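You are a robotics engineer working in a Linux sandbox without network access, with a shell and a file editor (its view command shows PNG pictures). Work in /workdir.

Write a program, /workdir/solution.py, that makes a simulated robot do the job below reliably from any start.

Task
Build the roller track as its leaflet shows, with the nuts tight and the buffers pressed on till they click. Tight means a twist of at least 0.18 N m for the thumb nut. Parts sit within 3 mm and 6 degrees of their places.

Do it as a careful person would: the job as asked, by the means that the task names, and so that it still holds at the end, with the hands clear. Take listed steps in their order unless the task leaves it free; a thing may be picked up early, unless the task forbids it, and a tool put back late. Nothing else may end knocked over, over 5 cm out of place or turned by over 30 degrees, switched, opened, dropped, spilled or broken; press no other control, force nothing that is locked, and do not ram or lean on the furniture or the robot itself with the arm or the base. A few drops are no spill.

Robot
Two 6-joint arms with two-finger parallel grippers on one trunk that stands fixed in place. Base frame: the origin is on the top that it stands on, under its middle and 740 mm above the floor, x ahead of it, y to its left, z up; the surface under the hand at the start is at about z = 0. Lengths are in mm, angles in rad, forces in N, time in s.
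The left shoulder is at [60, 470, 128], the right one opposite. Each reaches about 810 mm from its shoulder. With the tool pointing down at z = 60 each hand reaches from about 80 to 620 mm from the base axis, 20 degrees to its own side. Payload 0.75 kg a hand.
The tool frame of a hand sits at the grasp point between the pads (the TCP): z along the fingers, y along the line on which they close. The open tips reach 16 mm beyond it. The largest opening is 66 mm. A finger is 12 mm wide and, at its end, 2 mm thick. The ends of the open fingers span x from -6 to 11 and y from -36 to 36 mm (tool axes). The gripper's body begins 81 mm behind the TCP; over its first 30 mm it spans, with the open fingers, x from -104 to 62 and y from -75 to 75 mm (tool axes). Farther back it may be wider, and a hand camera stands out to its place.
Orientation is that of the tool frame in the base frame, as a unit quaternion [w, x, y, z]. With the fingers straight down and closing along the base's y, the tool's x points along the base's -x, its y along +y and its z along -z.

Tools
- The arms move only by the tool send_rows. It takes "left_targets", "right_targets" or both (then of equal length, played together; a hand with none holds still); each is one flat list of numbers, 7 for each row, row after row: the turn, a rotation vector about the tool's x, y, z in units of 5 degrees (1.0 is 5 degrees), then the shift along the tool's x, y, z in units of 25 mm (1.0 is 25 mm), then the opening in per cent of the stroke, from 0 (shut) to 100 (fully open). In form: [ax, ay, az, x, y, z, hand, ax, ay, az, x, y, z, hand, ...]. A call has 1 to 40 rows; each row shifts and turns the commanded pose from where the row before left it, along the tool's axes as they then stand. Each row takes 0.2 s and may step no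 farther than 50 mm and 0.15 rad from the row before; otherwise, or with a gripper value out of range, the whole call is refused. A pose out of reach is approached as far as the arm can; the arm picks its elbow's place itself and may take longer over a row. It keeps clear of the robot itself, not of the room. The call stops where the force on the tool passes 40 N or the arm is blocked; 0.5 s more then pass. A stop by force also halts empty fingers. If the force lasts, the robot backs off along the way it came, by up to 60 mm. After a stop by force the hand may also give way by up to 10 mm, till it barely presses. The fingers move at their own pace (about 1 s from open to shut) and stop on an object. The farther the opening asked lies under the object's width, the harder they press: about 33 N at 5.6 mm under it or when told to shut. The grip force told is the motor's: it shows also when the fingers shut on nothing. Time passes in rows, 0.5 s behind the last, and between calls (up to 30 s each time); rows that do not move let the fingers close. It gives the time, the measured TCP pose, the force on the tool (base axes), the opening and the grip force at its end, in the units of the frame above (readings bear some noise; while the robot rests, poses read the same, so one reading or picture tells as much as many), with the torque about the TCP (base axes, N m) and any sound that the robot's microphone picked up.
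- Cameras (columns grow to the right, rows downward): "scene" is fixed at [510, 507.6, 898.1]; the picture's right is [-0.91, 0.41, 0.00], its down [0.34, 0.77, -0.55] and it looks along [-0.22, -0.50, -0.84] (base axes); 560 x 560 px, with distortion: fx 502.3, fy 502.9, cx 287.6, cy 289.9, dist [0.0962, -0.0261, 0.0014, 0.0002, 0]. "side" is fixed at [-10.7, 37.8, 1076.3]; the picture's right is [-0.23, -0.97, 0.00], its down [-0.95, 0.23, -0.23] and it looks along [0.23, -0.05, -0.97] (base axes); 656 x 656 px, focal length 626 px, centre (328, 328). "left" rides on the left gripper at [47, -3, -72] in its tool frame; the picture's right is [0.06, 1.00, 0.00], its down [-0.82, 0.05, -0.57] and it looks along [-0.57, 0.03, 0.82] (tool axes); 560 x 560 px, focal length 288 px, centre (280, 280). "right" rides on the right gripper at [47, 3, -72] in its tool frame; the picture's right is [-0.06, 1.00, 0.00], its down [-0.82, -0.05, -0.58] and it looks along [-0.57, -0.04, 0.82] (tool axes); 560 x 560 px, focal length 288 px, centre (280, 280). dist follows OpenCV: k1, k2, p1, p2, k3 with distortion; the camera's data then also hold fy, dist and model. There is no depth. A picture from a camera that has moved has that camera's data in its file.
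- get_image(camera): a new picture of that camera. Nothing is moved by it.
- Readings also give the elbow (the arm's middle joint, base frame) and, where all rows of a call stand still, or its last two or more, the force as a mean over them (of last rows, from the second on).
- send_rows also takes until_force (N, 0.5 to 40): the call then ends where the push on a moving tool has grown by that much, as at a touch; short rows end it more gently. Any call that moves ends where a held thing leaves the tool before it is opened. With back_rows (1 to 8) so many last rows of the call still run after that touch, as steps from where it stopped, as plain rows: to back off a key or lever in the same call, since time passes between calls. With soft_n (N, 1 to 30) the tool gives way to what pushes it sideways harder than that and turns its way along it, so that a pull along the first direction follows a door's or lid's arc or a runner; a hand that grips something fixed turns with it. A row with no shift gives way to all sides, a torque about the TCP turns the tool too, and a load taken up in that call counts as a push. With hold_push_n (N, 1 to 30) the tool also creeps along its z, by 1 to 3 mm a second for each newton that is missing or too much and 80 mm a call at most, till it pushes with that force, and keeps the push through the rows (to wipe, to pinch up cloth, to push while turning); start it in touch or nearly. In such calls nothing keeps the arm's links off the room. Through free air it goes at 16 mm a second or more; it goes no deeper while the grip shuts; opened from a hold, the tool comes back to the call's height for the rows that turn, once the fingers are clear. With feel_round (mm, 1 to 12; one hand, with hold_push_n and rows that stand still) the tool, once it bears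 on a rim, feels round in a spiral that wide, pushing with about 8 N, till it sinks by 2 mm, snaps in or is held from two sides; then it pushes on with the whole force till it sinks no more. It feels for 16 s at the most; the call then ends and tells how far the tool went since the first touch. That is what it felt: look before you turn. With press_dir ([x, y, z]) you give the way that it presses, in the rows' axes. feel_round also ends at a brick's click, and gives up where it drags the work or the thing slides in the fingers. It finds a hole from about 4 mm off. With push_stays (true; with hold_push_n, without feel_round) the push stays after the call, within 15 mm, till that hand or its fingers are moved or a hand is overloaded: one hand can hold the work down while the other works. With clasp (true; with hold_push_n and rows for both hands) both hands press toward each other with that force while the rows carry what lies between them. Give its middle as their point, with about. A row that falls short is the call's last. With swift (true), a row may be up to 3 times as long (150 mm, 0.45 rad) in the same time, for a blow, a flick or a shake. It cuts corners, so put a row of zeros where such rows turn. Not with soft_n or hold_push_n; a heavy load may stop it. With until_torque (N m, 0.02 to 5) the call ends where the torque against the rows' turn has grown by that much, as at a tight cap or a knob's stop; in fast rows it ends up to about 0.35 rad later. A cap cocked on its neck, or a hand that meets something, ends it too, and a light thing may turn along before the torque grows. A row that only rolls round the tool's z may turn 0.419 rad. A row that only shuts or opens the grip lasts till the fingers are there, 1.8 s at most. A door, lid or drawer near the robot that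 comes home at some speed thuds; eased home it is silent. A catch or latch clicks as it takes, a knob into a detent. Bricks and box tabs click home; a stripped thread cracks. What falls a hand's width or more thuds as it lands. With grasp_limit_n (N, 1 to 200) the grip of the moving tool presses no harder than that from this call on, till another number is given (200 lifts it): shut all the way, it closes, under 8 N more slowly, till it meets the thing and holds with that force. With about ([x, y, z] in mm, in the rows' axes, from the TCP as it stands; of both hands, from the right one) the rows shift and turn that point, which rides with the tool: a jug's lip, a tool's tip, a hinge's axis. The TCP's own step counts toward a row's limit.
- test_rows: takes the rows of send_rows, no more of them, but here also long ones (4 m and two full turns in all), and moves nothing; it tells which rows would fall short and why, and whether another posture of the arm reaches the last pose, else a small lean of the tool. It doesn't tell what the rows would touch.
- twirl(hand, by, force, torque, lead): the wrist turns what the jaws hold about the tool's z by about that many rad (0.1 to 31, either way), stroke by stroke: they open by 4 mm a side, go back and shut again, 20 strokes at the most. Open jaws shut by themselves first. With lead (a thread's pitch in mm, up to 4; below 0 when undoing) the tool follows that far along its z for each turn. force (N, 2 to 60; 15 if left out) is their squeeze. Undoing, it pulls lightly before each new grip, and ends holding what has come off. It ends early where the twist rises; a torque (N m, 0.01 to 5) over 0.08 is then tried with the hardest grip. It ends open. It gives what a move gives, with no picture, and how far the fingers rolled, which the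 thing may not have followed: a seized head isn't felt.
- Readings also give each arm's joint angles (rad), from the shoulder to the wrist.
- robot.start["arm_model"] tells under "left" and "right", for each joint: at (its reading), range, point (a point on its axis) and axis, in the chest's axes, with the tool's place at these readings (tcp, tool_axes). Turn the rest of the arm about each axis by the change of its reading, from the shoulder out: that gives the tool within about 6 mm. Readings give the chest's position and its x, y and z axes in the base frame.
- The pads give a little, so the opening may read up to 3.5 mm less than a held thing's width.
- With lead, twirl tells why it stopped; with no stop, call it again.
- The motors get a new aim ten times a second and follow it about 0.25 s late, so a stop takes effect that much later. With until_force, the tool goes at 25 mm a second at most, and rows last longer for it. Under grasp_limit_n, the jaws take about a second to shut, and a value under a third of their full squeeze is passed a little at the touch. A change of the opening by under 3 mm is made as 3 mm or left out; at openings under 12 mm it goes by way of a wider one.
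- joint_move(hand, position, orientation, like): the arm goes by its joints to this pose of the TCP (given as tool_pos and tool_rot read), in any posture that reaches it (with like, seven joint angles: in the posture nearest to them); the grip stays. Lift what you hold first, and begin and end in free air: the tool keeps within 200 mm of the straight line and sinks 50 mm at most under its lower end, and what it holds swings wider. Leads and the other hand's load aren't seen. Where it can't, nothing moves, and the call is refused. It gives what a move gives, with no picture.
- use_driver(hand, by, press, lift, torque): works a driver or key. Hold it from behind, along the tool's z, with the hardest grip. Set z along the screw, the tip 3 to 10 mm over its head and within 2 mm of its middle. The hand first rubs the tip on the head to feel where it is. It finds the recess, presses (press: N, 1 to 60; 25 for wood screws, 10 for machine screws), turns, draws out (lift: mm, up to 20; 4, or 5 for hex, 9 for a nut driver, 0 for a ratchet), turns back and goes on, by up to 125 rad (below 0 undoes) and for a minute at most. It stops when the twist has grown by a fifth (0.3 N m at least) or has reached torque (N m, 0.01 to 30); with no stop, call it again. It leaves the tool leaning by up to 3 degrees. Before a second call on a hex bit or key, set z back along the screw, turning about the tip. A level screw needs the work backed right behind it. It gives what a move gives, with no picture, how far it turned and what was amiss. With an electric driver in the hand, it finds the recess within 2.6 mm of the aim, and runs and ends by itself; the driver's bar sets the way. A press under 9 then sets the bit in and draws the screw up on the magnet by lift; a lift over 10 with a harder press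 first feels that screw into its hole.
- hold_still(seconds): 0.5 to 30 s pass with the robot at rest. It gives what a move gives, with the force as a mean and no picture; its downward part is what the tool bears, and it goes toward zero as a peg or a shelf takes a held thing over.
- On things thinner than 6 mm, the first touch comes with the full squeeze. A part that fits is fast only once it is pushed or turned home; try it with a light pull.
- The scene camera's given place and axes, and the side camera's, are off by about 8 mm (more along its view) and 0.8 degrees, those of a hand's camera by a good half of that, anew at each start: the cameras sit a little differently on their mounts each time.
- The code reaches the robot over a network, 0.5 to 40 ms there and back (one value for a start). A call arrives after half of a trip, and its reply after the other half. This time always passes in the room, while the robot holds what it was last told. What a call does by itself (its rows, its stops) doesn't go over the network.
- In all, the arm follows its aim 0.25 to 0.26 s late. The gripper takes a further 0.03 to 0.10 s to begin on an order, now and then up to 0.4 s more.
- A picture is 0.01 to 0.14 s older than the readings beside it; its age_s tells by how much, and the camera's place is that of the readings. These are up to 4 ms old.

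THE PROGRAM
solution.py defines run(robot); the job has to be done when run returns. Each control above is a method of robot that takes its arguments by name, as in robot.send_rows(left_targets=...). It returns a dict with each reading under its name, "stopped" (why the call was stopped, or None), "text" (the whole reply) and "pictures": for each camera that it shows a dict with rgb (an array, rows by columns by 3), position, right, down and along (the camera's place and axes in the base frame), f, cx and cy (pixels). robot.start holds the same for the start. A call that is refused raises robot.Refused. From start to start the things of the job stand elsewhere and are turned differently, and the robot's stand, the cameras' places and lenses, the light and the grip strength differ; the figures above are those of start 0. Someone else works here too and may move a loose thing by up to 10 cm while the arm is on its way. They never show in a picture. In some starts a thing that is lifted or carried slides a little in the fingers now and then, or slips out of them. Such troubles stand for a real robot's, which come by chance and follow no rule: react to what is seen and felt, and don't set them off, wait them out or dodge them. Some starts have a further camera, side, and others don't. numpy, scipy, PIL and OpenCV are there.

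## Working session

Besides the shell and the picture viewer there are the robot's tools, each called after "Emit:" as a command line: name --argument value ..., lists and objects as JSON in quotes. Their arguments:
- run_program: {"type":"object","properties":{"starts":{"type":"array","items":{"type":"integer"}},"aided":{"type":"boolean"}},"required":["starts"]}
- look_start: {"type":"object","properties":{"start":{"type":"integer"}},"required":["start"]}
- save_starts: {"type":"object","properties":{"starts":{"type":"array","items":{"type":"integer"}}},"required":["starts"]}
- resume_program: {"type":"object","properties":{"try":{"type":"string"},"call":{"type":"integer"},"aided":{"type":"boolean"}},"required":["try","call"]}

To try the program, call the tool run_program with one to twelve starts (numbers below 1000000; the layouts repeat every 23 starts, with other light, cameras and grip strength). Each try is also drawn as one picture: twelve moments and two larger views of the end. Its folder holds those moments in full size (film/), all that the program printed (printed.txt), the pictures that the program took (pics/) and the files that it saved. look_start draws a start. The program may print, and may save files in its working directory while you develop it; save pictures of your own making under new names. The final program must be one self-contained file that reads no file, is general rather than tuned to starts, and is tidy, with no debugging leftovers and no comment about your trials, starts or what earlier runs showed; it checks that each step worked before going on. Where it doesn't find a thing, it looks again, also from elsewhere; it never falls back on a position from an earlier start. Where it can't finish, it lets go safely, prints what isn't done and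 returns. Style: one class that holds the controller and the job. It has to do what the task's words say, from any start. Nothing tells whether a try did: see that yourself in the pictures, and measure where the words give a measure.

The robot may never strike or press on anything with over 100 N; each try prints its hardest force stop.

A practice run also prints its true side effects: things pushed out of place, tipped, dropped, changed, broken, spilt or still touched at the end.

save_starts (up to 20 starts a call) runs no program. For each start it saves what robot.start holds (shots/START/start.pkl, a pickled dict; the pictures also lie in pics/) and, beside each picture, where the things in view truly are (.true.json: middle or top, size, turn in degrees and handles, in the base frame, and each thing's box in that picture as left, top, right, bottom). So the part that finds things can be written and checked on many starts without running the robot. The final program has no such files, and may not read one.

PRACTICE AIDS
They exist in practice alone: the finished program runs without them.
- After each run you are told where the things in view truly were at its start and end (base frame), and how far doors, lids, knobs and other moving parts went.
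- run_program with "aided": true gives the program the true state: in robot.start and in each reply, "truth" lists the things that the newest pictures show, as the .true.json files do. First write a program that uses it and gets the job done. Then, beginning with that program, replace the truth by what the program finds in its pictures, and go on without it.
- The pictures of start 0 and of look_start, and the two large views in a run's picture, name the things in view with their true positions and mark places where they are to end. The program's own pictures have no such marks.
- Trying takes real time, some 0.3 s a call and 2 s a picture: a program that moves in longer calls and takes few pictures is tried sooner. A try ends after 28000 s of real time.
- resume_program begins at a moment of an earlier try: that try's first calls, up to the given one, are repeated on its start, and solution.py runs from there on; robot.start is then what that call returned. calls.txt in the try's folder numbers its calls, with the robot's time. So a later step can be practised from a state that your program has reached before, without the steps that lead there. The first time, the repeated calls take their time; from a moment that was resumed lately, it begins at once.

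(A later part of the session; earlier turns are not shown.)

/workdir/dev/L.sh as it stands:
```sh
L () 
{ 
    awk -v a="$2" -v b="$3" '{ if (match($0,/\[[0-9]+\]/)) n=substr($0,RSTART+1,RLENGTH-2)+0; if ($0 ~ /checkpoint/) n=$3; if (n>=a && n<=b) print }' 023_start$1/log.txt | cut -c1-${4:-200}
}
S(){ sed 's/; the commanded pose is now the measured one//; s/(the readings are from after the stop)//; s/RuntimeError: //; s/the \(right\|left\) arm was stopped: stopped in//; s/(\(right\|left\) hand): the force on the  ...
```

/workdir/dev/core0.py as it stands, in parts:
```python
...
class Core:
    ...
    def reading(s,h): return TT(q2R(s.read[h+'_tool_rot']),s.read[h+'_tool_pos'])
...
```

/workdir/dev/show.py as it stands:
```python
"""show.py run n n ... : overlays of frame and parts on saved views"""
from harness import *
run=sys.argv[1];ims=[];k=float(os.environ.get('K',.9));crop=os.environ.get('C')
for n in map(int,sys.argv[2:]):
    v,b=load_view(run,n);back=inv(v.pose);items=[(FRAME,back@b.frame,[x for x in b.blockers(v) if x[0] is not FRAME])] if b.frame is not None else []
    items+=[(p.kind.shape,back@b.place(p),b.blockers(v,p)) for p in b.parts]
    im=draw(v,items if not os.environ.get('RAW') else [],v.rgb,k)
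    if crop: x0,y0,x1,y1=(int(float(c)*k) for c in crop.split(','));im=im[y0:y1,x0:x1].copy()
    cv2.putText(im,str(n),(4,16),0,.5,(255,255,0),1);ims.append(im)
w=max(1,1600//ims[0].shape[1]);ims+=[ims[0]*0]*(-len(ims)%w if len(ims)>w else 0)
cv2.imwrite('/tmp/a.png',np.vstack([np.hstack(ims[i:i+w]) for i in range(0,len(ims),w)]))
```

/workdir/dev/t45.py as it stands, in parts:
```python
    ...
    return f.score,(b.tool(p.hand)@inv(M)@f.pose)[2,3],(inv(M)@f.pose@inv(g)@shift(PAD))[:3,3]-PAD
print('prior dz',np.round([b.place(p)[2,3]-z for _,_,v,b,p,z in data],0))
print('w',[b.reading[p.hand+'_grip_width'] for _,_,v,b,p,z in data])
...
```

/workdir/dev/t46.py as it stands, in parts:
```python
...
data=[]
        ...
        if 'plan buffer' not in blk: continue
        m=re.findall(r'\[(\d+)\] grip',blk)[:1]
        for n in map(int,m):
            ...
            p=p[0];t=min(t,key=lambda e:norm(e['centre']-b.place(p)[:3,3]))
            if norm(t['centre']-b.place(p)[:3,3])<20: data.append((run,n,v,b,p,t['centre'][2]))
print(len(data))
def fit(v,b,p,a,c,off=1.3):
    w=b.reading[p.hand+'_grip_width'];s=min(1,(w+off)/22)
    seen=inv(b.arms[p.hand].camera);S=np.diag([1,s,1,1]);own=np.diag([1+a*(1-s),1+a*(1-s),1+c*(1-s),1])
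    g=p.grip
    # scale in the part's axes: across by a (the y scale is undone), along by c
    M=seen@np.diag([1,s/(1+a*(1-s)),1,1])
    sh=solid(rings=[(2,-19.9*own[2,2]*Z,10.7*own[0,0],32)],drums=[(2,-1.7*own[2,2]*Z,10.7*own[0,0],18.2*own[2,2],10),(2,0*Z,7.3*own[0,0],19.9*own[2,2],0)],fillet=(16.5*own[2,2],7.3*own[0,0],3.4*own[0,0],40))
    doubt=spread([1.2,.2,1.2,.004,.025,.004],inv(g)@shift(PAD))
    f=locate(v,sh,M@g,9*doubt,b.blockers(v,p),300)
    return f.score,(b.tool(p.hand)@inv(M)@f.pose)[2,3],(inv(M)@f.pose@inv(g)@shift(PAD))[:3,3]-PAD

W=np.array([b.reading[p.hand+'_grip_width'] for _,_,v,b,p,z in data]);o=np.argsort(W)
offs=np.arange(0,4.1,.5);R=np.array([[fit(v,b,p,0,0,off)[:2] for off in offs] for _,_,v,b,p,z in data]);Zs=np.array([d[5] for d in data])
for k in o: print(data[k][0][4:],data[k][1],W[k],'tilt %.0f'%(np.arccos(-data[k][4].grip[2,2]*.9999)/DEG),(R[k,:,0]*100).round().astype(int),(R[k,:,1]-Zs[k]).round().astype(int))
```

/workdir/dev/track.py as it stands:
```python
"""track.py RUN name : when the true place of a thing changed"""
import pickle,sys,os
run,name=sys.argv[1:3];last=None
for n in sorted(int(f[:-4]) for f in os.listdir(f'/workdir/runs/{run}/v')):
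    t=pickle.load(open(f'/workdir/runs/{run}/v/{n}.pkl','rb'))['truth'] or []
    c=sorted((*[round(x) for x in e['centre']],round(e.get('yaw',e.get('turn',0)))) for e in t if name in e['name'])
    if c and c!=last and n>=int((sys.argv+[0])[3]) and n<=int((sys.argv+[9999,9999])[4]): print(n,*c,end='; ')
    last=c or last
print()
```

```bash
cd /workdir/runs; . ../dev/L.sh; n=$(grep -m1 "checkpoint.*buffer" 023_start56/log.txt | cut -d' ' -f3); L 56 $n $((n+175)) 230 | S | grep -v "frame 0\.\|settle [1-3]x" | uniq | head -50; cd ../dev; python track.py 023_start56 buffer 260 400
```

```text
    [270] part 0.99/59 True d [ 0.8  0.8  0.  -0.   0.   0.2]
== checkpoint 270 t=403.5 buffer
  plan buffer at [ 158. -242.   12.] right cost 7.2 tilt 52 direct
    [272] part 0.99/58 True d [ 1.   0.3  0.2 -0.   0.  -0.2]
    [274] part 0.99/57 True d [ 0.4  0.2 -0.2  0.  -0.  -0. ]
  [279] send_rows {} STOPPED stopped in row 9 (right hand): the held thing left the tool []
  !! mishap [279]  row 9 (right hand): the held thing left the tool ['advance:1662', 'set_in:1479', 'travel:956', 'send:8
    [287] part 0.99/50 True d [ 0.1 -0.1 -0.   0.  -0.  -1.8]
    [287] part 0.00/0 False d [ 0.  0.  0.  0. -0. -0.]
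    [287] part 0.20/58 False d [13.1 -1.8  6.3 -3.7  0.   1.4]
    [289] part 0.93/71 True d [-1.  -0.1  0.4  0.1 -0.1 -0.4]
    [291] part 0.93/72 True d [-0.2  0.2  0.3  0.1 -0.1 -0. ]
== checkpoint 291 t=459.8 buffer
  plan buffer at [  97. -174.   12.] right cost 5.4 tilt 60 direct
    [293] part 0.97/58 True d [ 1.6  0.9 -0.6  0.  -0.   0.1]
    [295] part 0.95/59 True d [ 0.1 -0.1 -0.   0.1 -0.1 -0. ]
    [301] grip 0.87/38 d [-1.7  0.  -0.2  0.   1.   0. ] w 17.9 in frame [129.8 -31.   95.7]
    [303] grip 0.92/36 d [ 0.2  0.1 -0.5 -0.   0.1 -0.1] w 17.9 in frame [131.4 -32.   75.5]
    [307] grip 0.95/38 d [ 1.1  0.  -1.6  0.4 -3.8  0.7] w 18.1 in frame [129.4 -31.9  70.8]
    [309] grip 0.94/38 d [ 0.8 -0.  -1.1  0.6 -2.5  1.2] w 18.1 in frame [129.3 -31.6  70.8]
    [311] grip 0.94/39 d [ 0.1  0.1 -0.1  0.   0.6  0. ] w 18.9 in frame [133.5 -30.4  69.5]
    [315] settle 4x miss [-0.4  0.2 -0.4] rot [0.3 0.4 0.5] F [2.4, 1.7, -3.6]
    [316] grip 0.94/38 d [-0.2 -0.   0.2  0.   0.7  0.1] w 20.3 in frame [131.6 -31.9  76.2]
    [324] settle 8x miss [-0.5  0.1 -0.2] rot [ 0.6 -0.6  0.2] F [0.1, -2.5, 3.2]
    [326] grip 0.93/39 d [ 1.1  0.1 -2.2 -0.  -3.4 -0.1] w 20.3 in frame [132.7 -31.8  64.5]
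    [328] grip 0.92/39 d [ 0.5 -0.1 -1.2  0.  -2.1  0.1] w 20.3 in frame [133.3 -31.   64.6]
    [330] grip 0.93/40 d [-0.1  0.   0.2  0.  -0.3  0. ] w 20.3 in frame [133.6 -30.5  66.4]
    [334] grip 0.89/40 d [-0.1  0.2 -0.1 -0.  -0.7 -0.1] w 20.3 in frame [132.5 -32.1  77.9]
    [337] grip 0.92/40 d [ 0.2  0.1 -0.6 -0.  -1.1 -0.1] w 20.3 in frame [133.9 -30.9  64.3]
    [339] grip 0.91/40 d [-0.1 -0.   0.4 -0.   0.4 -0.1] w 20.3 in frame [133.7 -30.4  66.4]
    [341] grip 0.84/40 d [ 0.4  0.1 -1.3 -0.  -1.9 -0.2] w 20.3 in frame [131.3 -33.3  73.3]
    [345] settle 4x miss [ 0.1  0.4 -1.3] rot [0.2 0.1 0.4] F [-0.5, 0.2, 0.6]
    [346] grip 0.85/40 d [-0.   0.1  0.2  0.  -0.4 -0. ] w 20.3 in frame [130.6 -32.2  77.1]
    [354] settle 8x miss [-0.3 -0.6 -1.9] rot [ 0.5 -0.2 -0.1] F [-5.3, -2.1, 15.8]
    [356] grip 0.88/40 d [-0.  -0.1 -0.  -0.  -0.2 -0.1] w 20.3 in frame [129.8 -31.7  72.7]
    [358] grip 0.86/40 d [ 0.1 -0.   0.1 -0.  -0.4 -0.1] w 20.3 in frame [129.6 -30.4  73. ]
    [360] grip 0.89/40 d [-0.1  0.   0.1 -0.  -0.  -0.1] w 20.3 in frame [131.5 -30.9  72.5]
    [362] grip 0.86/40 d [-0.  -0.   0.1 -0.  -0.1 -0.1] w 20.3 in frame [131.8 -31.6  73. ]
    [370] settle 8x miss [ 0.9  0.5 -1.2] rot [ 0.3  0.8 -0.2] F [0.3, 1.0, -1.8]
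    [372] grip 0.89/40 d [-0.   0.   0.2  0.  -0.4  0. ] w 20.3 in frame [130.5 -26.7  75. ]
    [374] grip 0.89/40 d [-0.1 -0.   0.2  0.  -0.3  0. ] w 20.3 in frame [131.2 -27.9  75.7]
    [376] grip 0.89/41 d [-0.1  0.   0.2  0.  -0.2  0. ] w 20.3 in frame [130.7 -36.   74.5]
    [378] grip 0.91/41 d [-0.   0.   0.2  0.  -0.3  0. ] w 20.3 in frame [130.7 -33.4  76.2]
    [386] settle 8x miss [-0.9 -0.9 -5.1] rot [ 0.2  0.  -0.1] F [-0.5, -4.4, 29.9]
  [387] send_rows {} STOPPED stopped in row 3  at 42 N  []
  !! mishap [387]  row 3  at 42 N  ['mount:16
== checkpoint 387 t=579.3 buffer
  !! mishap [387] no way to bring the buffer to its place ['advance:1657', 'plan:1347']
== checkpoint 387 t=579.3 buffer
  !! mishap [387] no way to bring the buffer to its place ['advance:1657', 'plan:1347']
284 (103, -176, 11, -38) (460, -381, 11, 12); 301 (234, -84, 94, 100) (460, -381, 11, 12); 303 (232, -85, 73, 99) (460, -381, 11, 12); 307 (232, -82, 68, 99) (460, -381, 11, 12); 311 (233, -86, 66, 99) (460, -381, 11, 12); 316 (232, -84, 72, 99) (460, -381, 11, 12); 326 (231, -84, 60, 98) (460, -381, 11, 12); 328 (232, -84, 59, 98) (460, -381, 11, 12); 330 (232, -84, 61, 98) (460, -381, 11, 12); 334 (230, -83, 73, 98) (460, -381, 11, 12); 337 (232, -84, 60, 98) (460, -381, 11, 12); 339 (232, -85, 61, 98) (460, -381, 11, 12); 341 (229, -81, 68, 98) (460, -381, 11, 12); 346 (230, -80, 72, 98) (460, -381, 11, 12); 356 (230, -80, 68, 98) (460, -381, 11, 12); 358 (232, -80, 68, 98) (460, -381, 11, 12); 360 (231, -82, 68, 98) (460, -381, 11, 12); 372 (235, -81, 71, 97) (460, -381, 11, 12); 374 (235, -82, 71, 97) (460, -381, 11, 12); 376 (226, -82, 70, 99) (460, -381, 11, 12); 378 (229, -81, 72, 99) (460, -381, 11, 12); 
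```

```bash
cd /workdir/dev; export OMP_NUM_THREADS=1; python - <<'E'
s=open('t45.py').read();s=s[:s.index("print('prior dz'")].replace("blk)[:1]","blk)[1::3]").replace("s=min(1,(w+off)/22)","s=off").replace("<20: data","<20 and b.reading[p.hand+'_grip_width']>18.8: data")+'''
W=np.array([b.reading[p.hand+'_grip_width'] for _,_,v,b,p,z in data]);o=np.argsort(W)
offs=np.arange(.9,1.09,.025);print(offs);R=np.array([[fit(v,b,p,0,0,off)[:2] for off in offs] for _,_,v,b,p,z in data]);Zs=np.array([d[5] for d in data])
for k in o: print(data[k][0][4:],data[k][1],W[k],'tilt %.0f'%(np.arccos(-data[k][4].grip[2,2]*.9999)/DEG),(R[k,:,0]*100).round().astype(int),(R[k,:,1]-Zs[k]).round().astype(int))
'''
open('t46.py','w').write(s)
E
python t46.py;  K=1.9 C=200,130,360,330 RAW=1 python show.py 023_start56 303 307 316 326 378
```

```text
34
[0.9  0.93 0.95 0.98 1.   1.03 1.05 1.08]
start56 311 18.9 tilt 65 [93 96 97 95 88 77 66 63] [ 6  4  2  0 -2 -3  0  0]
start68 327 19.3 tilt 68 [86 82 86 84 95 96 90 90] [0 0 0 0 0 0 0 0]
start62 354 19.8 tilt 60 [77 81 81 90 94 94 82 80] [0 0 0 0 0 0 0 0]
start68 369 19.9 tilt 44 [81 90 94 95 95 93 90 85] [ 7  6  4  3  2  0 -1 -2]
start39 381 20.2 tilt 53 [83 92 96 98 98 97 94 90] [ 8  7  6  4  2 -1 -3 -5]
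start51 302 20.2 tilt 38 [90 95 97 99 98 96 92 87] [ 8  7  5  4  3  1  0 -1]
start57 347 20.2 tilt 59 [81 88 92 92 94 90 85 74] [ 8  6  4  2  1 -1 -3 -4]
start44 455 20.2 tilt 61 [75 84 77 87 98 95 80 76] [0 0 0 0 0 0 0 0]
start56 374 20.3 tilt 75 [71 80 86 90 92 89 79 75] [8 7 5 4 3 3 2 3]
start63 502 20.3 tilt 64 [73 84 91 94 96 93 88 77] [ 4  7  6  3  2  0 -1  0]
start63 493 20.3 tilt 57 [75 80 88 92 96 95 92 77] [ 3  8  6  4  2  0 -1  2]
start63 529 20.3 tilt 67 [70 75 80 87 89 85 81 81] [5 7 5 4 2 3 3 3]
start56 328 20.3 tilt 67 [71 80 86 91 92 90 80 67] [10  9  7  5  4  2  1  3]
start56 337 20.3 tilt 70 [71 79 87 88 88 84 72 67] [8 7 6 4 3 2 1 3]
start56 360 20.3 tilt 74 [70 75 82 89 91 88 74 67] [7 6 5 4 3 2 1 2]
start46 316 20.3 tilt 60 [76 80 83 94 97 87 84 80] [0 0 0 0 0 0 0 0]
start37 352 20.3 tilt 60 [79 85 80 93 99 91 80 78] [0 0 0 0 0 0 0 0]
start63 517 20.3 tilt 64 [77 80 86 91 93 88 77 73] [5 7 5 4 2 1 2 1]
start56 346 20.3 tilt 73 [70 77 84 86 88 87 76 68] [8 7 5 4 3 3 3 4]
start51 315 20.4 tilt 41 [89 94 97 99 98 95 91 86] [10  9  7  5  4  2  1 -1]
start51 324 20.4 tilt 42 [86 92 96 98 98 93 86 81] [11  9  7  6  4  2  1 -1]
start58 298 20.5 tilt 52 [77 80 81 94 98 94 81 72] [1 1 1 1 0 0 0 0]
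start37 403 20.6 tilt 51 [81 89 94 95 98 97 94 90] [ 8  8  6  4  2  1 -1 -3]
start51 350 20.9 tilt 38 [84 90 94 96 97 96 94 90] [ 6  5  4  3  2  1 -1 -2]
start58 333 20.9 tilt 56 [74 85 85 83 94 97 92 81] [1 1 1 1 1 1 1 1]
start58 307 20.9 tilt 55 [75 79 80 87 97 98 90 79] [-1  0  0  0  0  0 -1 -1]
start58 318 20.9 tilt 56 [75 85 82 85 96 98 91 79] [0 0 0 1 1 0 0 0]
start58 327 20.9 tilt 56 [78 86 77 84 95 97 89 88] [ 0  0  0  1  1  0  0 -1]
start42 290 20.9 tilt 60 [83 85 82 86 96 96 83 77] [0 0 0 0 0 0 0 0]
start57 389 20.9 tilt 38 [78 85 92 94 95 95 93 89] [ 6  5  5  4  3  1  0 -1]
start42 443 20.9 tilt 30 [69 75 86 93 96 95 89 80] [3 3 3 2 2 1 1 1]
start49 317 21.1 tilt 60 [84 86 87 93 93 89 85 80] [ 9  7  5  3  1  0 -2 -4]
start49 376 21.1 tilt 52 [74 57 61 87 94 95 88 82] [0 1 1 1 1 0 0 0]
start49 330 21.1 tilt 67 [68 80 88 92 92 90 83 77] [ 4  6  5  3  1  0 -2  0]
```

View /tmp/a.png

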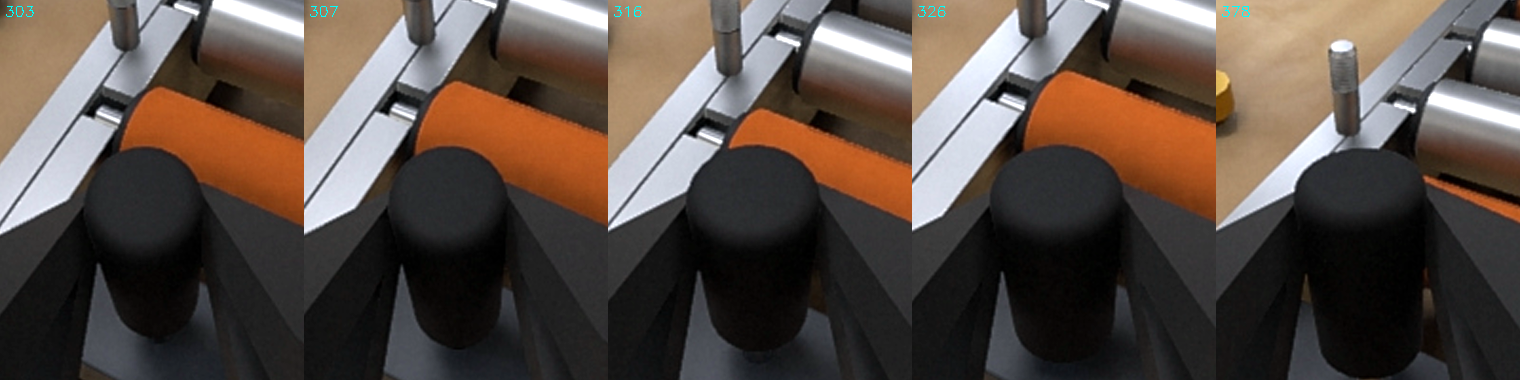

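```bash
cd /workdir/dev; export OMP_NUM_THREADS=1; python track.py 023_start63 rail 580 700 | cut -c1-900; K=0.95 python show.py 023_start63 587 590 594 597 605 614
```

```text
590 (416, -266, 9, -85) (479, -148, 9, -92); 605 (214, -17, 100, 91) (479, -148, 9, -92); 608 (191, -15, 92, 90) (479, -148, 9, -92); 612 (190, -14, 85, 91) (479, -148, 9, -92); 614 (190, -11, 85, 90) (479, -148, 9, -92); 617 (214, -2, 99, 91) (479, -148, 9, -92); 620 (190, -2, 93, 91) (479, -148, 9, -92); 630 (189, -3, 85, 91) (479, -148, 9, -92); 632 (189, -4, 85, 91) (479, -148, 9, -92); 635 (165, 2, 93, 91) (479, -148, 9, -92); 639 (190, 2, 95, 90) (479, -148, 9, -92); 649 (190, 3, 86, 90) (479, -148, 9, -92); 651 (189, 1, 85, 90) (479, -148, 9, -92); 654 (164, 3, 94, 91) (479, -148, 9, -92); 657 (189, 4, 93, 91) (479, -148, 9, -92); 661 (190, 3, 86, 91) (479, -148, 9, -92); 663 (190, 2, 86, 91) (479, -148, 9, -92); 666 (165, -1, 93, 91) (479, -148, 9, -92); 670 (191, 0, 95, 90) (479, -148, 9, -92); 674 (192, 1, 85, 91) (479, -148, 9, -92); 676 (192, 0, 85, 90) (479, -148, 9, -92); 6
```

View /tmp/a.png

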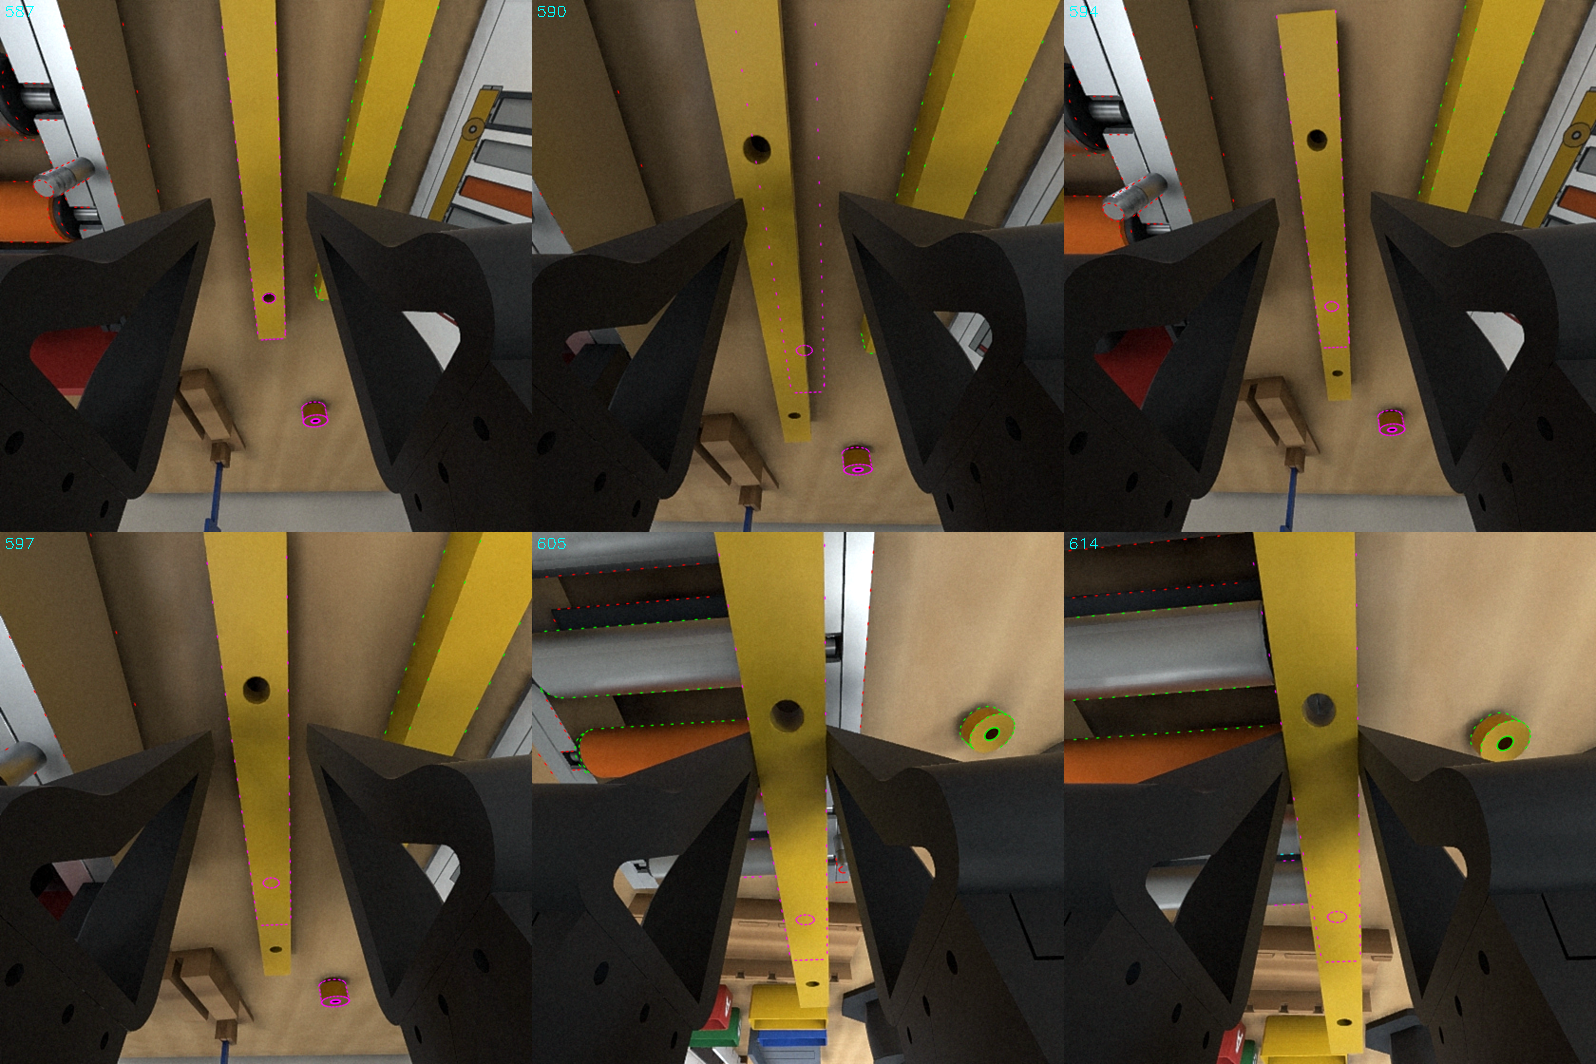

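```bash
cd /workdir/runs; . ../dev/L.sh; for a in "51 shifted 4" "58 flag.isn 7" "58 isn.t.home 9" "68 rail.or 4"; do set -- $a; echo "=== $a"; grep -m1 -B$3 -A5 "$2" 023_start$1/log.txt | S | grep -v checkpoint | cut -c1-150; done
```

```text
=== 51 shifted 4
    [706] frame 0.83/210 d [ 0.1 -0.4  0.3  0.   0.1  0. ]
    [714] settle 8x miss [-0.1  1.   1.3] rot [ 0.3 -1.1  0.2] F [-1.1, -3.6, -0.9]
    [716] grip 0.92/40 d [  1.4   0.   -0.8  -0.2 -11.2  -0. ] w 24.1 in frame [64.6 79.1 86.5]
    [716] frame 0.83/202 d [-0.2  0.3 -0.1  0.   0.  -0.1]
  !! mishap [716] the thumb nut or the frame has shifted ['advance:1662', 'set_in:1494', 'sense_held:1470']
  plan thumb nut at [112.  -2.  87.] right cost 5.1 tilt 13 via [375.   0.   9.]
    [719] grip 0.94/40 d [-0.2 -0.   0.2  0.  -0.8  0. ] w 24.1 in frame [ -35.  -166.6   53. ]
    [720] settle 1x miss [ 0.4 -0.7 -0. ] rot [ 0.1 -0.2  0.3] F [1.5, 1.9, 1.1]
    [721] lower True F [0.3, -1.9, 9.4] h 0.4
=== 58 flag.isn 7
    [872] home True F [1.8, 2.2, 8.1] h 1.4
    [876] frame 0.82/270 d [-0.3  0.6  0.   0.   0.2 -0.2]
  plan flag at [ 419. -406.   66.] right cost 1.3 tilt 15 direct
    [880] part 0.78/81 True d [ 0.8  0.1 -0.6  0.1  0.2 -0.8]
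    [882] settle 2x miss [0.3 0.6 1. ] rot [-0.1  0.2  0.1] F [1.2, 0.5, 2.0]
    [883] part 0.80/82 False d [ 0.1 -0.3 -0.4  0.  -0.1  0. ]
  !! mishap [883] the flag isn't where it was ['advance:1659', 'pick:1428', 'grasp:1404', 'sense_part:1373']
    [889] part 0.81/39 True d [ 1.4 -0.1 -0.5 -0.2 -1.4  0.2]
  plan flag at [ 421. -406.   65.] right cost 1.4 tilt 15 direct
    [891] part 0.79/81 True d [-1.4  0.2  0.5  0.1  1.2  0.1]
    [893] settle 2x miss [-0.4 -0.8  0.6] rot [ 0.2  0.1 -0. ] F [0.7, -0.2, 0.9]
=== 58 isn.t.home 9
    [343] grip 0.95/43 d [ 0.  0. -0.  0. -0. -0.] w 20.9 in frame [130.7  31.6  66. ]
    [343] frame 0.90/108 d [-0.2  0.3 -0.2 -0.   0.  -0. ]
    [345] grip 0.97/16 d [ 0.2  0.  -0.6 -0.   0.3  0. ] w 20.9 in frame [129.6  31.6  61.5]
    [345] frame 0.91/82 d [ 0.1  0.2  0.1  0.   0.  -0. ]
    [347] lower True F [-0.4, -10.0, 4.4] h 2.1
    [356] press False F [-5.7, -4.6, 28.4] h -1.7
    [356] home False F [-5.7, -4.6, 28.4] h -1.7
    [360] frame 0.86/158 d [-0.1 -0.2  0.2 -0.1 -0.  -0.2]
    [360] part 0.97/33 True d [ 1.4 -7.3  2.  -0.3  0.4  2.2]
  !! mishap [360] the buffer isn't home ['advance:1663', 'leave:1617']
    [361] SITS buffer True [-1.9 -0.7  2. ]
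    [365] part 0.88/58 True d [-0.4  2.3  0.3 -1.6  0.6  3.5]
    [367] settle 2x miss [-0.4  0.   1.2] rot [-0.1  0.2  0.1] F [-1.8, 0.6, 1.7]
    [368] part 0.90/58 True d [-0.2  0.  -0.2 -0.1  0.   0.2]
    [369] settle 1x miss [-0.5 -0.2 -1. ] rot [-0.1  0.1  0.1] F [0.5, -0.9, 1.6]
=== 68 rail.or 4
    [435] frame 0.88/78 d [ 0.8 -0.6  0.2 -0.   0.  -0.1]
    [439] settle 4x miss [ 0.3 -0.  -0.1] rot [ 0.4 -0.3  0.5] F [-5.4, -4.2, -0.9]
    [440] grip 0.94/42 d [-2.8 -0.   1.2  0.3  9.3  0.7] w 21.1 in frame [-29.8  77.7  93.3]
    [440] frame 0.95/65 d [ 0.3 -0.3 -0.2  0.  -0.  -0. ]
  !! mishap [440] the rail or the frame has shifted ['advance:1662', 'set_in:1490', 'sense_held:1470']
  plan rail at [378. -44.  94.] right cost 1.5 tilt 30 direct
    [444] grip 0.96/42 d [-0.1 -0.1  0.1 -0.   0.  -0.1] w 21.1 in frame [-28.3 102.1 103. ]
    [444] frame 0.92/80 d [-0.2  0.1 -0.4  0.1  0.   0.1]
    [446] settle 2x miss [-0.1  0.1  1.2] rot [-0.2  0.1  0.2] F [5.0, 4.8, -0.9]
```

```bash
cd /workdir/dev; wc -l src/*.py; cat src/7_job.py
```

```text
  195 src/1_geometry.py
  276 src/2_shapes.py
  244 src/3_vision.py
  248 src/4_motion.py
  289 src/5_finding.py
   96 src/6_planning.py
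  383 src/7_job.py
    3 src/9_end.py
 1734 total

    # ---- measuring up close

    def sense_frame(self, view):
        """Measure the frame anew in a view, so that a nudge or an error of the arm doesn't count."""
        guess, others = inv(view.pose) @ upright(self.frame), self.blockers(view, loose=True)
        for moved, enough in ((1.5, 20), (12, 50)):
            doubt = (spread([moved, moved, 0.1, 2e-4, 2e-4, moved / 150], np.eye(4))
                     + spread([0.6] * 3 + [0.003] * 3, inv(guess)))
            fit = locate(view, self.assembly(), guess, doubt, others, tries=int(450 * moved))
            if fit.score > 0.61 and fit.count >= enough:
                self.frame = view.pose @ fit.pose
                return fit
            if fit.count < 20 and moved < 5:
                return fit
        self.frame_lost = True
        raise RuntimeError("the frame isn't where it was")

    def sense_part(self, view, part):
        """Measure a part anew where it lies."""
        swing = 1e-3 if part.name == "thumb nut" else np.clip(2.5 / part.kind.shape.high.max(), 0.015, 0.06)
        fit = self.fit_part(view, part.name, self.place(part), [2, 2, 1, 0.005, 0.005, swing], part)
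        if not fit.good:
            part.lost = True
            raise RuntimeError(f"the {part.name} isn't where it was")
        self.put(part, fit.pose)
        self.weigh(part, [fit])

    def sense_grip(self, view, part):
        """Measure how a part sits in the fingers, which squash a rubber buffer a little."""
        squash = min(1, (self.reading[part.hand + "_grip_width"] + 1.3) / part.kind.width) if part.name == "buffer" else 1
        seen = inv(self.arms[part.hand].camera) @ np.diag([1, squash, 1, 1])
        doubt = spread([1.2, 0.2, 1.2, 0.004, 0.025, 0.004], inv(part.grip) @ shift(PAD))
        fit = relocate(view, part.kind.shape, seen @ part.grip, doubt, self.blockers(view, part))
        if fit.score > 0.55 and fit.count > 15:
            part.grip = inv(seen) @ fit.pose
        return fit

    # ---- handling

    def holding(self, hand, part):
        """Whether the fingers' gap is the part's width, less what the pads and a rubber buffer give."""
        give = 7.5 if part.name == "buffer" else 4
        return -give < self.reading[hand + "_grip_width"] - part.kind.width < 2

    def check_hold(self, part):
        if not self.holding(part.hand, part):
            raise RuntimeError(f"the {part.name} slipped out")

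    def grasp(self, part, stance):
        """Close the fingers on a part, after a look at it from two distances."""
        hand, kind, self.attempt = stance.hand, part.kind, stance
        hold = inv(self.place(part)) @ stance.tool
        self.travel(hand, stance.tool @ STANDOFF, kind.width + kind.play)
        for back, within in ((22, 1.2), (0, 0.8)):
            self.sense_part(self.look(hand), part)
            if offset(stance.tool, part.pose @ hold) > 8:
                self.attempt = None
                raise RuntimeError(f"the {part.name} lies differently than planned for")
            miss = self.settle(hand, part.pose @ hold @ shift(Z * -back), within=within)
        if norm(miss) > 4:
            raise RuntimeError(f"the fingers can't get round the {part.name}")
        slip = untwist(inv(self.tool(hand) @ shift(PAD)) @ part.pose @ hold @ shift(PAD))
        self.send(hand, [], 0, rest=1, grasp_limit_n=HARD_GRIP)
        if not self.holding(hand, part):
            self.send(hand, [], kind.width + kind.play, rest=1)
            raise RuntimeError(f"the fingers missed the {part.name}")
        part.hand, self.arms[hand].load = hand, part
        part.grip = shift(PAD) @ twist(slip * (1, 0, 1, 0, 1, 0)) @ inv(shift(PAD)) @ stance.grip

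    def release(self, hand, kind):
        """Open the fingers and draw them back."""
        self.arms[hand].load = None
        self.ease(hand)
        self.send(hand, [], kind.width + kind.play, rest=1)
        self.move(hand, self.tool(hand) @ STANDOFF, step=12)

    def pick(self, part, stance):
        self.park(OTHER[stance.hand])
        self.grasp(part, stance)
        self.move(stance.hand, shift(Z * part.kind.lift) @ self.tool(stance.hand), step=8)
        self.check_hold(part)

    def hand_over(self, part, plan):
        giver, self.attempt = part.hand, plan.giver
        self.travel(giver, plan.giver.tool)
        self.check_hold(part)
        self.sense_grip(self.look(giver), part)
        self.put(part, self.place(part))
        try:
            self.grasp(part, self.taker(part, plan))
        finally:
            part.hand, part.lost = part.hand or giver, False
        self.release(giver, part.kind)
        self.park(giver)

    def taker(self, part, plan):
        return Record(hand=plan.taker.hand, grip=plan.taker.grip,
                      tool=part.pose @ inv(plan.giver.tool @ plan.giver.grip) @ plan.taker.tool)

    def aim_at(self, part, spot, height, aside=(0, 0)):
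        """The tool pose that holds a part so high over a spot, and the part's foot in the tool's axes."""
        goal, now = self.spot_pose(spot), self.place(part)
        same = min(part.kind.alike, key=lambda same: offset(goal @ same, now))
        tool = shift(Z * height + goal[:3, :2] @ aside) @ goal @ same @ inv(part.grip)
        return tool, apply(inv(goal @ same @ inv(part.grip)), goal[:3, 3] + Z * part.kind.shape.low[2])

    def height(self, part, spot):
        """How far a part is above a spot; for a long one, at its higher end."""
        pose, length = self.place(part), part.kind.shape.high[0]
        return pose[2, 3] - self.spot_pose(spot)[2, 3] + (length > 50) * 0.7 * length * abs(pose[2, 0])

    def sense_held(self, part, spot):
        """Measure a held part, and the frame if that is where it is to go."""
        self.check_hold(part)
        view, before = self.look(part.hand), (self.frame, part.grip)
        self.sense_grip(view, part)
        if spot.seat is not None:
            self.sense_frame(view)
        if offset(before[0], self.frame) > 8 or offset(before[1], part.grip) > 8:
            self.attempt = None
            raise RuntimeError(f"the {part.name} or the frame has shifted")

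    def set_in(self, part, spot):
        """Bring a held part over its spot, line it up by sight and lower it; where it catches, try a little aside."""
        hand, kind = part.hand, part.kind
        stance = self.attempt = self.stance(hand, part, self.spot_pose(spot), part.grip)
        if stance is None:
            raise RuntimeError(f"the {part.name} can't be set down as it is held")
        self.park(OTHER[hand])
        self.travel(hand, shift(Z * kind.lift) @ stance.tool)
        if spot.seat is None:
            self.sense_held(part, spot)
            self.settle(hand, *self.aim_at(part, spot, 6), within=2)
            return
        span = 0.8 * kind.shape.high[0]
        for aside in NUDGES:
            if part.name == "rail":
                peeks = (self.aim_at(part, spot, kind.lift, (0, y))[0] for y in (-25, 25))     # it hides its studs
                self.move(hand, max(peeks, key=lambda peek: self.room(hand, peek)))
            for above, within in ((8, 1.2), (3, 0.5)):
                self.sense_held(part, spot)
                self.settle(hand, *self.aim_at(part, spot, kind.depth + above, aside), within, span)
            for _ in range(2):
                self.move(hand, *self.aim_at(part, spot, max(kind.depth - 7, kind.loose - 2), aside))
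                self.sense_held(part, spot)
                if self.entered(part, spot):
                    return
            self.move(hand, *self.aim_at(part, spot, kind.depth + 12))
        if part.name == "buffer":
            part.grip, part.evidence = part.grip @ END_OVER, 1.
        raise RuntimeError(f"the {part.name} won't go in")

    def entered(self, part, spot):
        """Whether a part has begun to go into its place. A nut sinks hardly at all, but its stud's tip centres it."""
        height, depth = self.height(part, spot), part.kind.depth
        if part.name == "thumb nut":
            beside = norm((self.place(part) - self.spot_pose(spot))[:2, 3])
            return height < (depth + 1 if beside < 1.3 else depth - 1)
        return height < depth - 4

    def lower(self, part, spot, height):
        """Lower a held part by short steps till it is down to a height or catches. Tells whether it got there."""
        stalls = 0
        while stalls < 2 and self.height(part, spot) > height + 0.6:
            before = self.place(part)[2, 3] - self.spot_pose(spot)[2, 3]
            self.move(part.hand, *self.aim_at(part, spot, max(before - 6, height - 1.5)), step=8)
            stalls += self.place(part)[2, 3] - self.spot_pose(spot)[2, 3] > before - 1
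        return self.height(part, spot) < height + 3.5

    def push_home(self, part, spot):
        """Lower a part till it rests, and make a buffer or a nut fast. Tells whether that worked."""
        if spot.seat is None:
            return self.lower(part, spot, 0)
        if part.kind.loose:
            self.lower(part, spot, part.kind.loose - 0.5)
            return self.press_on(part, spot) if part.name == "buffer" else self.screw_on(part, spot)
        for _ in range(3):
            if self.lower(part, spot, 0):
                break
            self.feel(part.hand)
            self.sense_held(part, spot)
        return True

    def press_on(self, part, spot):
        """Press harder and harder till the click is heard."""
        hand = part.hand
        for depth in range(3, 30, 3):
            if self.clicked or self.reading[hand + "_contact_force"][2] > 33:
                break
            self.move(hand, *self.aim_at(part, spot, -depth), step=3)
        return self.clicked

    def roll_room(self, hand, part):
        """Between which angles the last joint can roll a hand that is on a nut, counted clockwise."""
        joints = self.posture(hand, shift(Z * 10) @ self.tool(hand))
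        clearance = self.gauge(hand, part.kind.width + part.kind.play, without=(part,))
        ends = [SIDE[hand] * joints[5]] * 2
        for end, step in enumerate((-0.1, 0.1)):
            while (ends[end] + step) * np.sign(step) < 2.85:
                joints[5] = SIDE[hand] * (ends[end] + step)
                if clearance(joints) < 6 or self.room(hand, self.tool(hand, joints)) < 0:
                    break
                ends[end] += step
        return ends

    def screw_on(self, part, spot):
        """Run a nut down stroke by stroke with a light grip, then tighten it. Tells whether it is tight."""
        hand, kind, seated, heights = part.hand, part.kind, False, []
        first, last = self.roll_room(hand, part)
        if last - first < 1.2:
            raise RuntimeError("there is no room to turn the nut")
        self.ease(hand)
        self.move(hand, shift(Z * -1.5) @ self.tool(hand))
        for _ in range(int(75 / (last - first)) + 3):
            heights.append(self.height(part, spot))
            if seated and heights[-1] < 2.5 and self.tighten(hand):
                return True
            if len(heights) > 25 / (last - first) and heights[-1] > kind.loose - 1:
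                break
            self.send(hand, [], 0, rest=1, grasp_limit_n=RUNNING_GRIP)
            seated = self.roll(hand, last - SIDE[hand] * self.joints(hand)[5], 0.4 if heights[-1] > 2.5 else 0.2,
                               until_torque=0.11)
            self.put(part, shift(Z * (heights[-1] - 0.5)) @ self.spot_pose(spot))
            if not self.holding(hand, part):
                raise RuntimeError("the fingers slid off the nut")
            self.arms[hand].load = None
            self.send(hand, [], kind.width + kind.play, rest=1)
            self.roll(hand, first - SIDE[hand] * self.joints(hand)[5])
            self.centre_on(hand, part)
        return False

    def centre_on(self, hand, part):
        """Look at a nut between the open fingers, and bring the tool's axis onto its own."""
        view, before = self.look(hand), self.place(part)
        self.sense_frame(view)
        self.sense_part(view, part)
        if norm((part.pose - before)[:2, 3]) > 6:
            raise RuntimeError("the nut or the frame has shifted")
        goal = shift(part.pose[:3, 3] + Z) @ facing(upright(self.tool(hand) @ NUT_HOLD)) @ inv(NUT_HOLD)
        self.settle(hand, goal, NUT_HOLD[:3, 3], within=0.8, span=1)

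    def tighten(self, hand):
        """Grip hard and turn by a hair at a time till the wrist's twist is enough. Tells whether it was."""
        self.send(hand, [], 0, rest=1, grasp_limit_n=HARD_GRIP)
        twists = [0, 0]
        while len(twists) < 22 and min(twists[-2:]) < TIGHT:
            self.roll(hand, 0.035 if twists[-1] < 0.15 else 0.015, rest=2)
            twists.append(-forward(hand, self.joints(hand))[:3, 2] @ self.reading[hand + "_wrist_torque"])
        return sorted(twists)[-3 + (len(twists) < 22)] > TIGHT - 0.04

    def leave(self, part, spot, last):
        """Push a part home, let go of it and look where it has ended. One that clicked or is tight is home."""
        hand, fast = part.hand, False
        try:
            fast = self.push_home(part, spot)
        finally:
            sink = self.place(part)[2, 3] - self.spot_pose(spot)[2, 3] if self.height(part, spot) < 4 else 0
            self.put(part, shift(Z * -sink) @ self.place(part))
            if last and part.kind.loose and (fast or self.clicked and part.name == "buffer"):
                part.seat, part.done = spot.seat, True
            self.release(hand, part.kind)
        view = self.look(hand)
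        if spot.seat is not None:
            self.sense_frame(view)
        if not part.done:
            self.sense_part(view, part)
            if last and not (fast and self.sits(part, spot.seat, part.kind.leeway, part.kind.leeway)):
                raise RuntimeError(f"the {part.name} isn't home")
        if last:
            part.seat, part.done = spot.seat, True

    def sits(self, part, seat, above, aside):
        """Whether a part stands straight in a seat, no more than so far above its place and beside it."""
        miss, pose = (inv(self.frame @ seat) @ self.place(part)), self.place(part)
        tilt = abs(pose[2, 0]) if "roller" in part.name else norm(miss[2, :2])
        return norm(miss[:2, 3]) < aside and -aside < miss[2, 3] < above and tilt < 2 * aside * DEG

    # ---- the steps

    def recover(self, part):
        """After a mishap, see what the hands still hold and get the empty ones clear."""
        if self.attempt:
            self.failures.append(self.attempt)
        part.mishaps, self.attempt = part.mishaps + 1, None
        if part.hand and not self.holding(part.hand, part):
            self.arms[part.hand].load, part.lost = None, True
            self.put(part, self.place(part))
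        for hand, arm in self.arms.items():
            if arm.load is None and self.tool(hand)[2, 3] < 130:
                with contextlib.suppress(*self.mishaps):
                    self.move(hand, self.tool(hand) @ shift(Z * -35), step=10)

    def advance(self, part, seat):
        """Bring a part to its seat, or to a stop on the way there."""
        kind = part.kind
        if self.frame_lost or part.lost:
            self.search_frame()
        if part.lost:
            self.search(part)
        if part.hand is None and (self.sits(part, seat, kind.depth, 6) if kind.loose
                                  else part.mishaps % 3 and self.sits(part, seat, kind.depth - 1, kind.leeway)):
            stance = self.best_stance(part, self.place(part))
            self.park(OTHER[stance.hand])
            self.grasp(part, stance)
            return self.leave(part, Record(seat=seat), True)
        if part.name == "buffer" and part.hand is None:
            self.find_hole(part)
        plan, self.clicked = self.plan(part, seat), False
        if part.hand is None:
            self.pick(part, plan.stance)
        if plan.spot.air:
            return self.hand_over(part, plan)
        self.set_in(part, plan.spot)
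        return self.leave(part, plan.spot, plan.spot.seat is seat)

    def choose(self, name, seat):
        """The part for a seat: one that is in a hand, lost or at the seat already, or else the nearest."""
        def rank(part):
            away = norm((self.place(part) - self.frame @ seat)[:, 3])
            return part.hand is None, not part.lost, away > 30, part.mishaps // 2, away

        if all(part.done for part in self.parts if part.name == name):
            self.parts.append(new_part(name, shift(*LOOKOUTS.mean(0), 0)))
            self.parts[-1].lost, self.parts[-1].holder = True, None
        return min((part for part in self.parts if part.name == name and not part.done), key=rank)

    def mount(self, name, seat):
        """Fill a seat with a part of this name, trying anew after each mishap."""
        for _ in range(14):
            part = self.choose(name, seat)
            try:
                self.advance(part, seat)
                self.attempt, part.mishaps = None, 0
            except self.mishaps as mishap:
                print(f"trying again: {mishap}")
                self.recover(part)
            if part.done:
                return
        raise RuntimeError(f"a {name} couldn't be fitted")

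    def prepare(self):
        for hand in ("right", "left"):
            self.park(hand)
            self.find_mount(hand)
        views = self.calibrate() or self.calibrate()
        if views is None:
            raise RuntimeError("the arms can't be calibrated")
        self.survey(views)

    def put_aside(self, part):
        """Lay a held part down on a free patch of the table."""
        for point, angle in itertools.product(self.free_spots(part), range(0, 360, 45)):
            lying, height = (part.kind.falls + part.kind.rests)[0][:2]
            spot = Record(seat=None, pose=shift(point + Z * height) @ turn(Z * angle * DEG) @ lying)
            if part.hand and self.fits_there(part.kind, spot.pose) and self.stance(part.hand, part, spot.pose, part.grip):
                with contextlib.suppress(*self.mishaps):
                    self.set_in(part, spot)
                    self.leave(part, spot, False)

    def finish(self):
        """Let go of everything, raise the hands and tell what is left to do."""
        for hand, arm in self.arms.items():
            if arm.load:
                self.put_aside(arm.load)
            with contextlib.suppress(*self.mishaps):
                self.park(hand)
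        for name, kind in KINDS.items():
            missing = kind.count - sum(part.done for part in self.parts if part.name == name)
            if missing:
                print(f"not done: {missing} x {name}")

    def build(self):
        try:
            if not self.parts:
                self.prepare()
            for name, seats in STEPS.items():
                for seat in sorted(seats, key=lambda seat: (self.frame @ seat)[1, 3]):
                    if not any(part.done and np.allclose(part.seat, seat) for part in self.parts):
                        self.mount(name, seat)
        except (LookupError, *self.mishaps) as trouble:
            print(f"giving up: {trouble}")
        self.finish()
```

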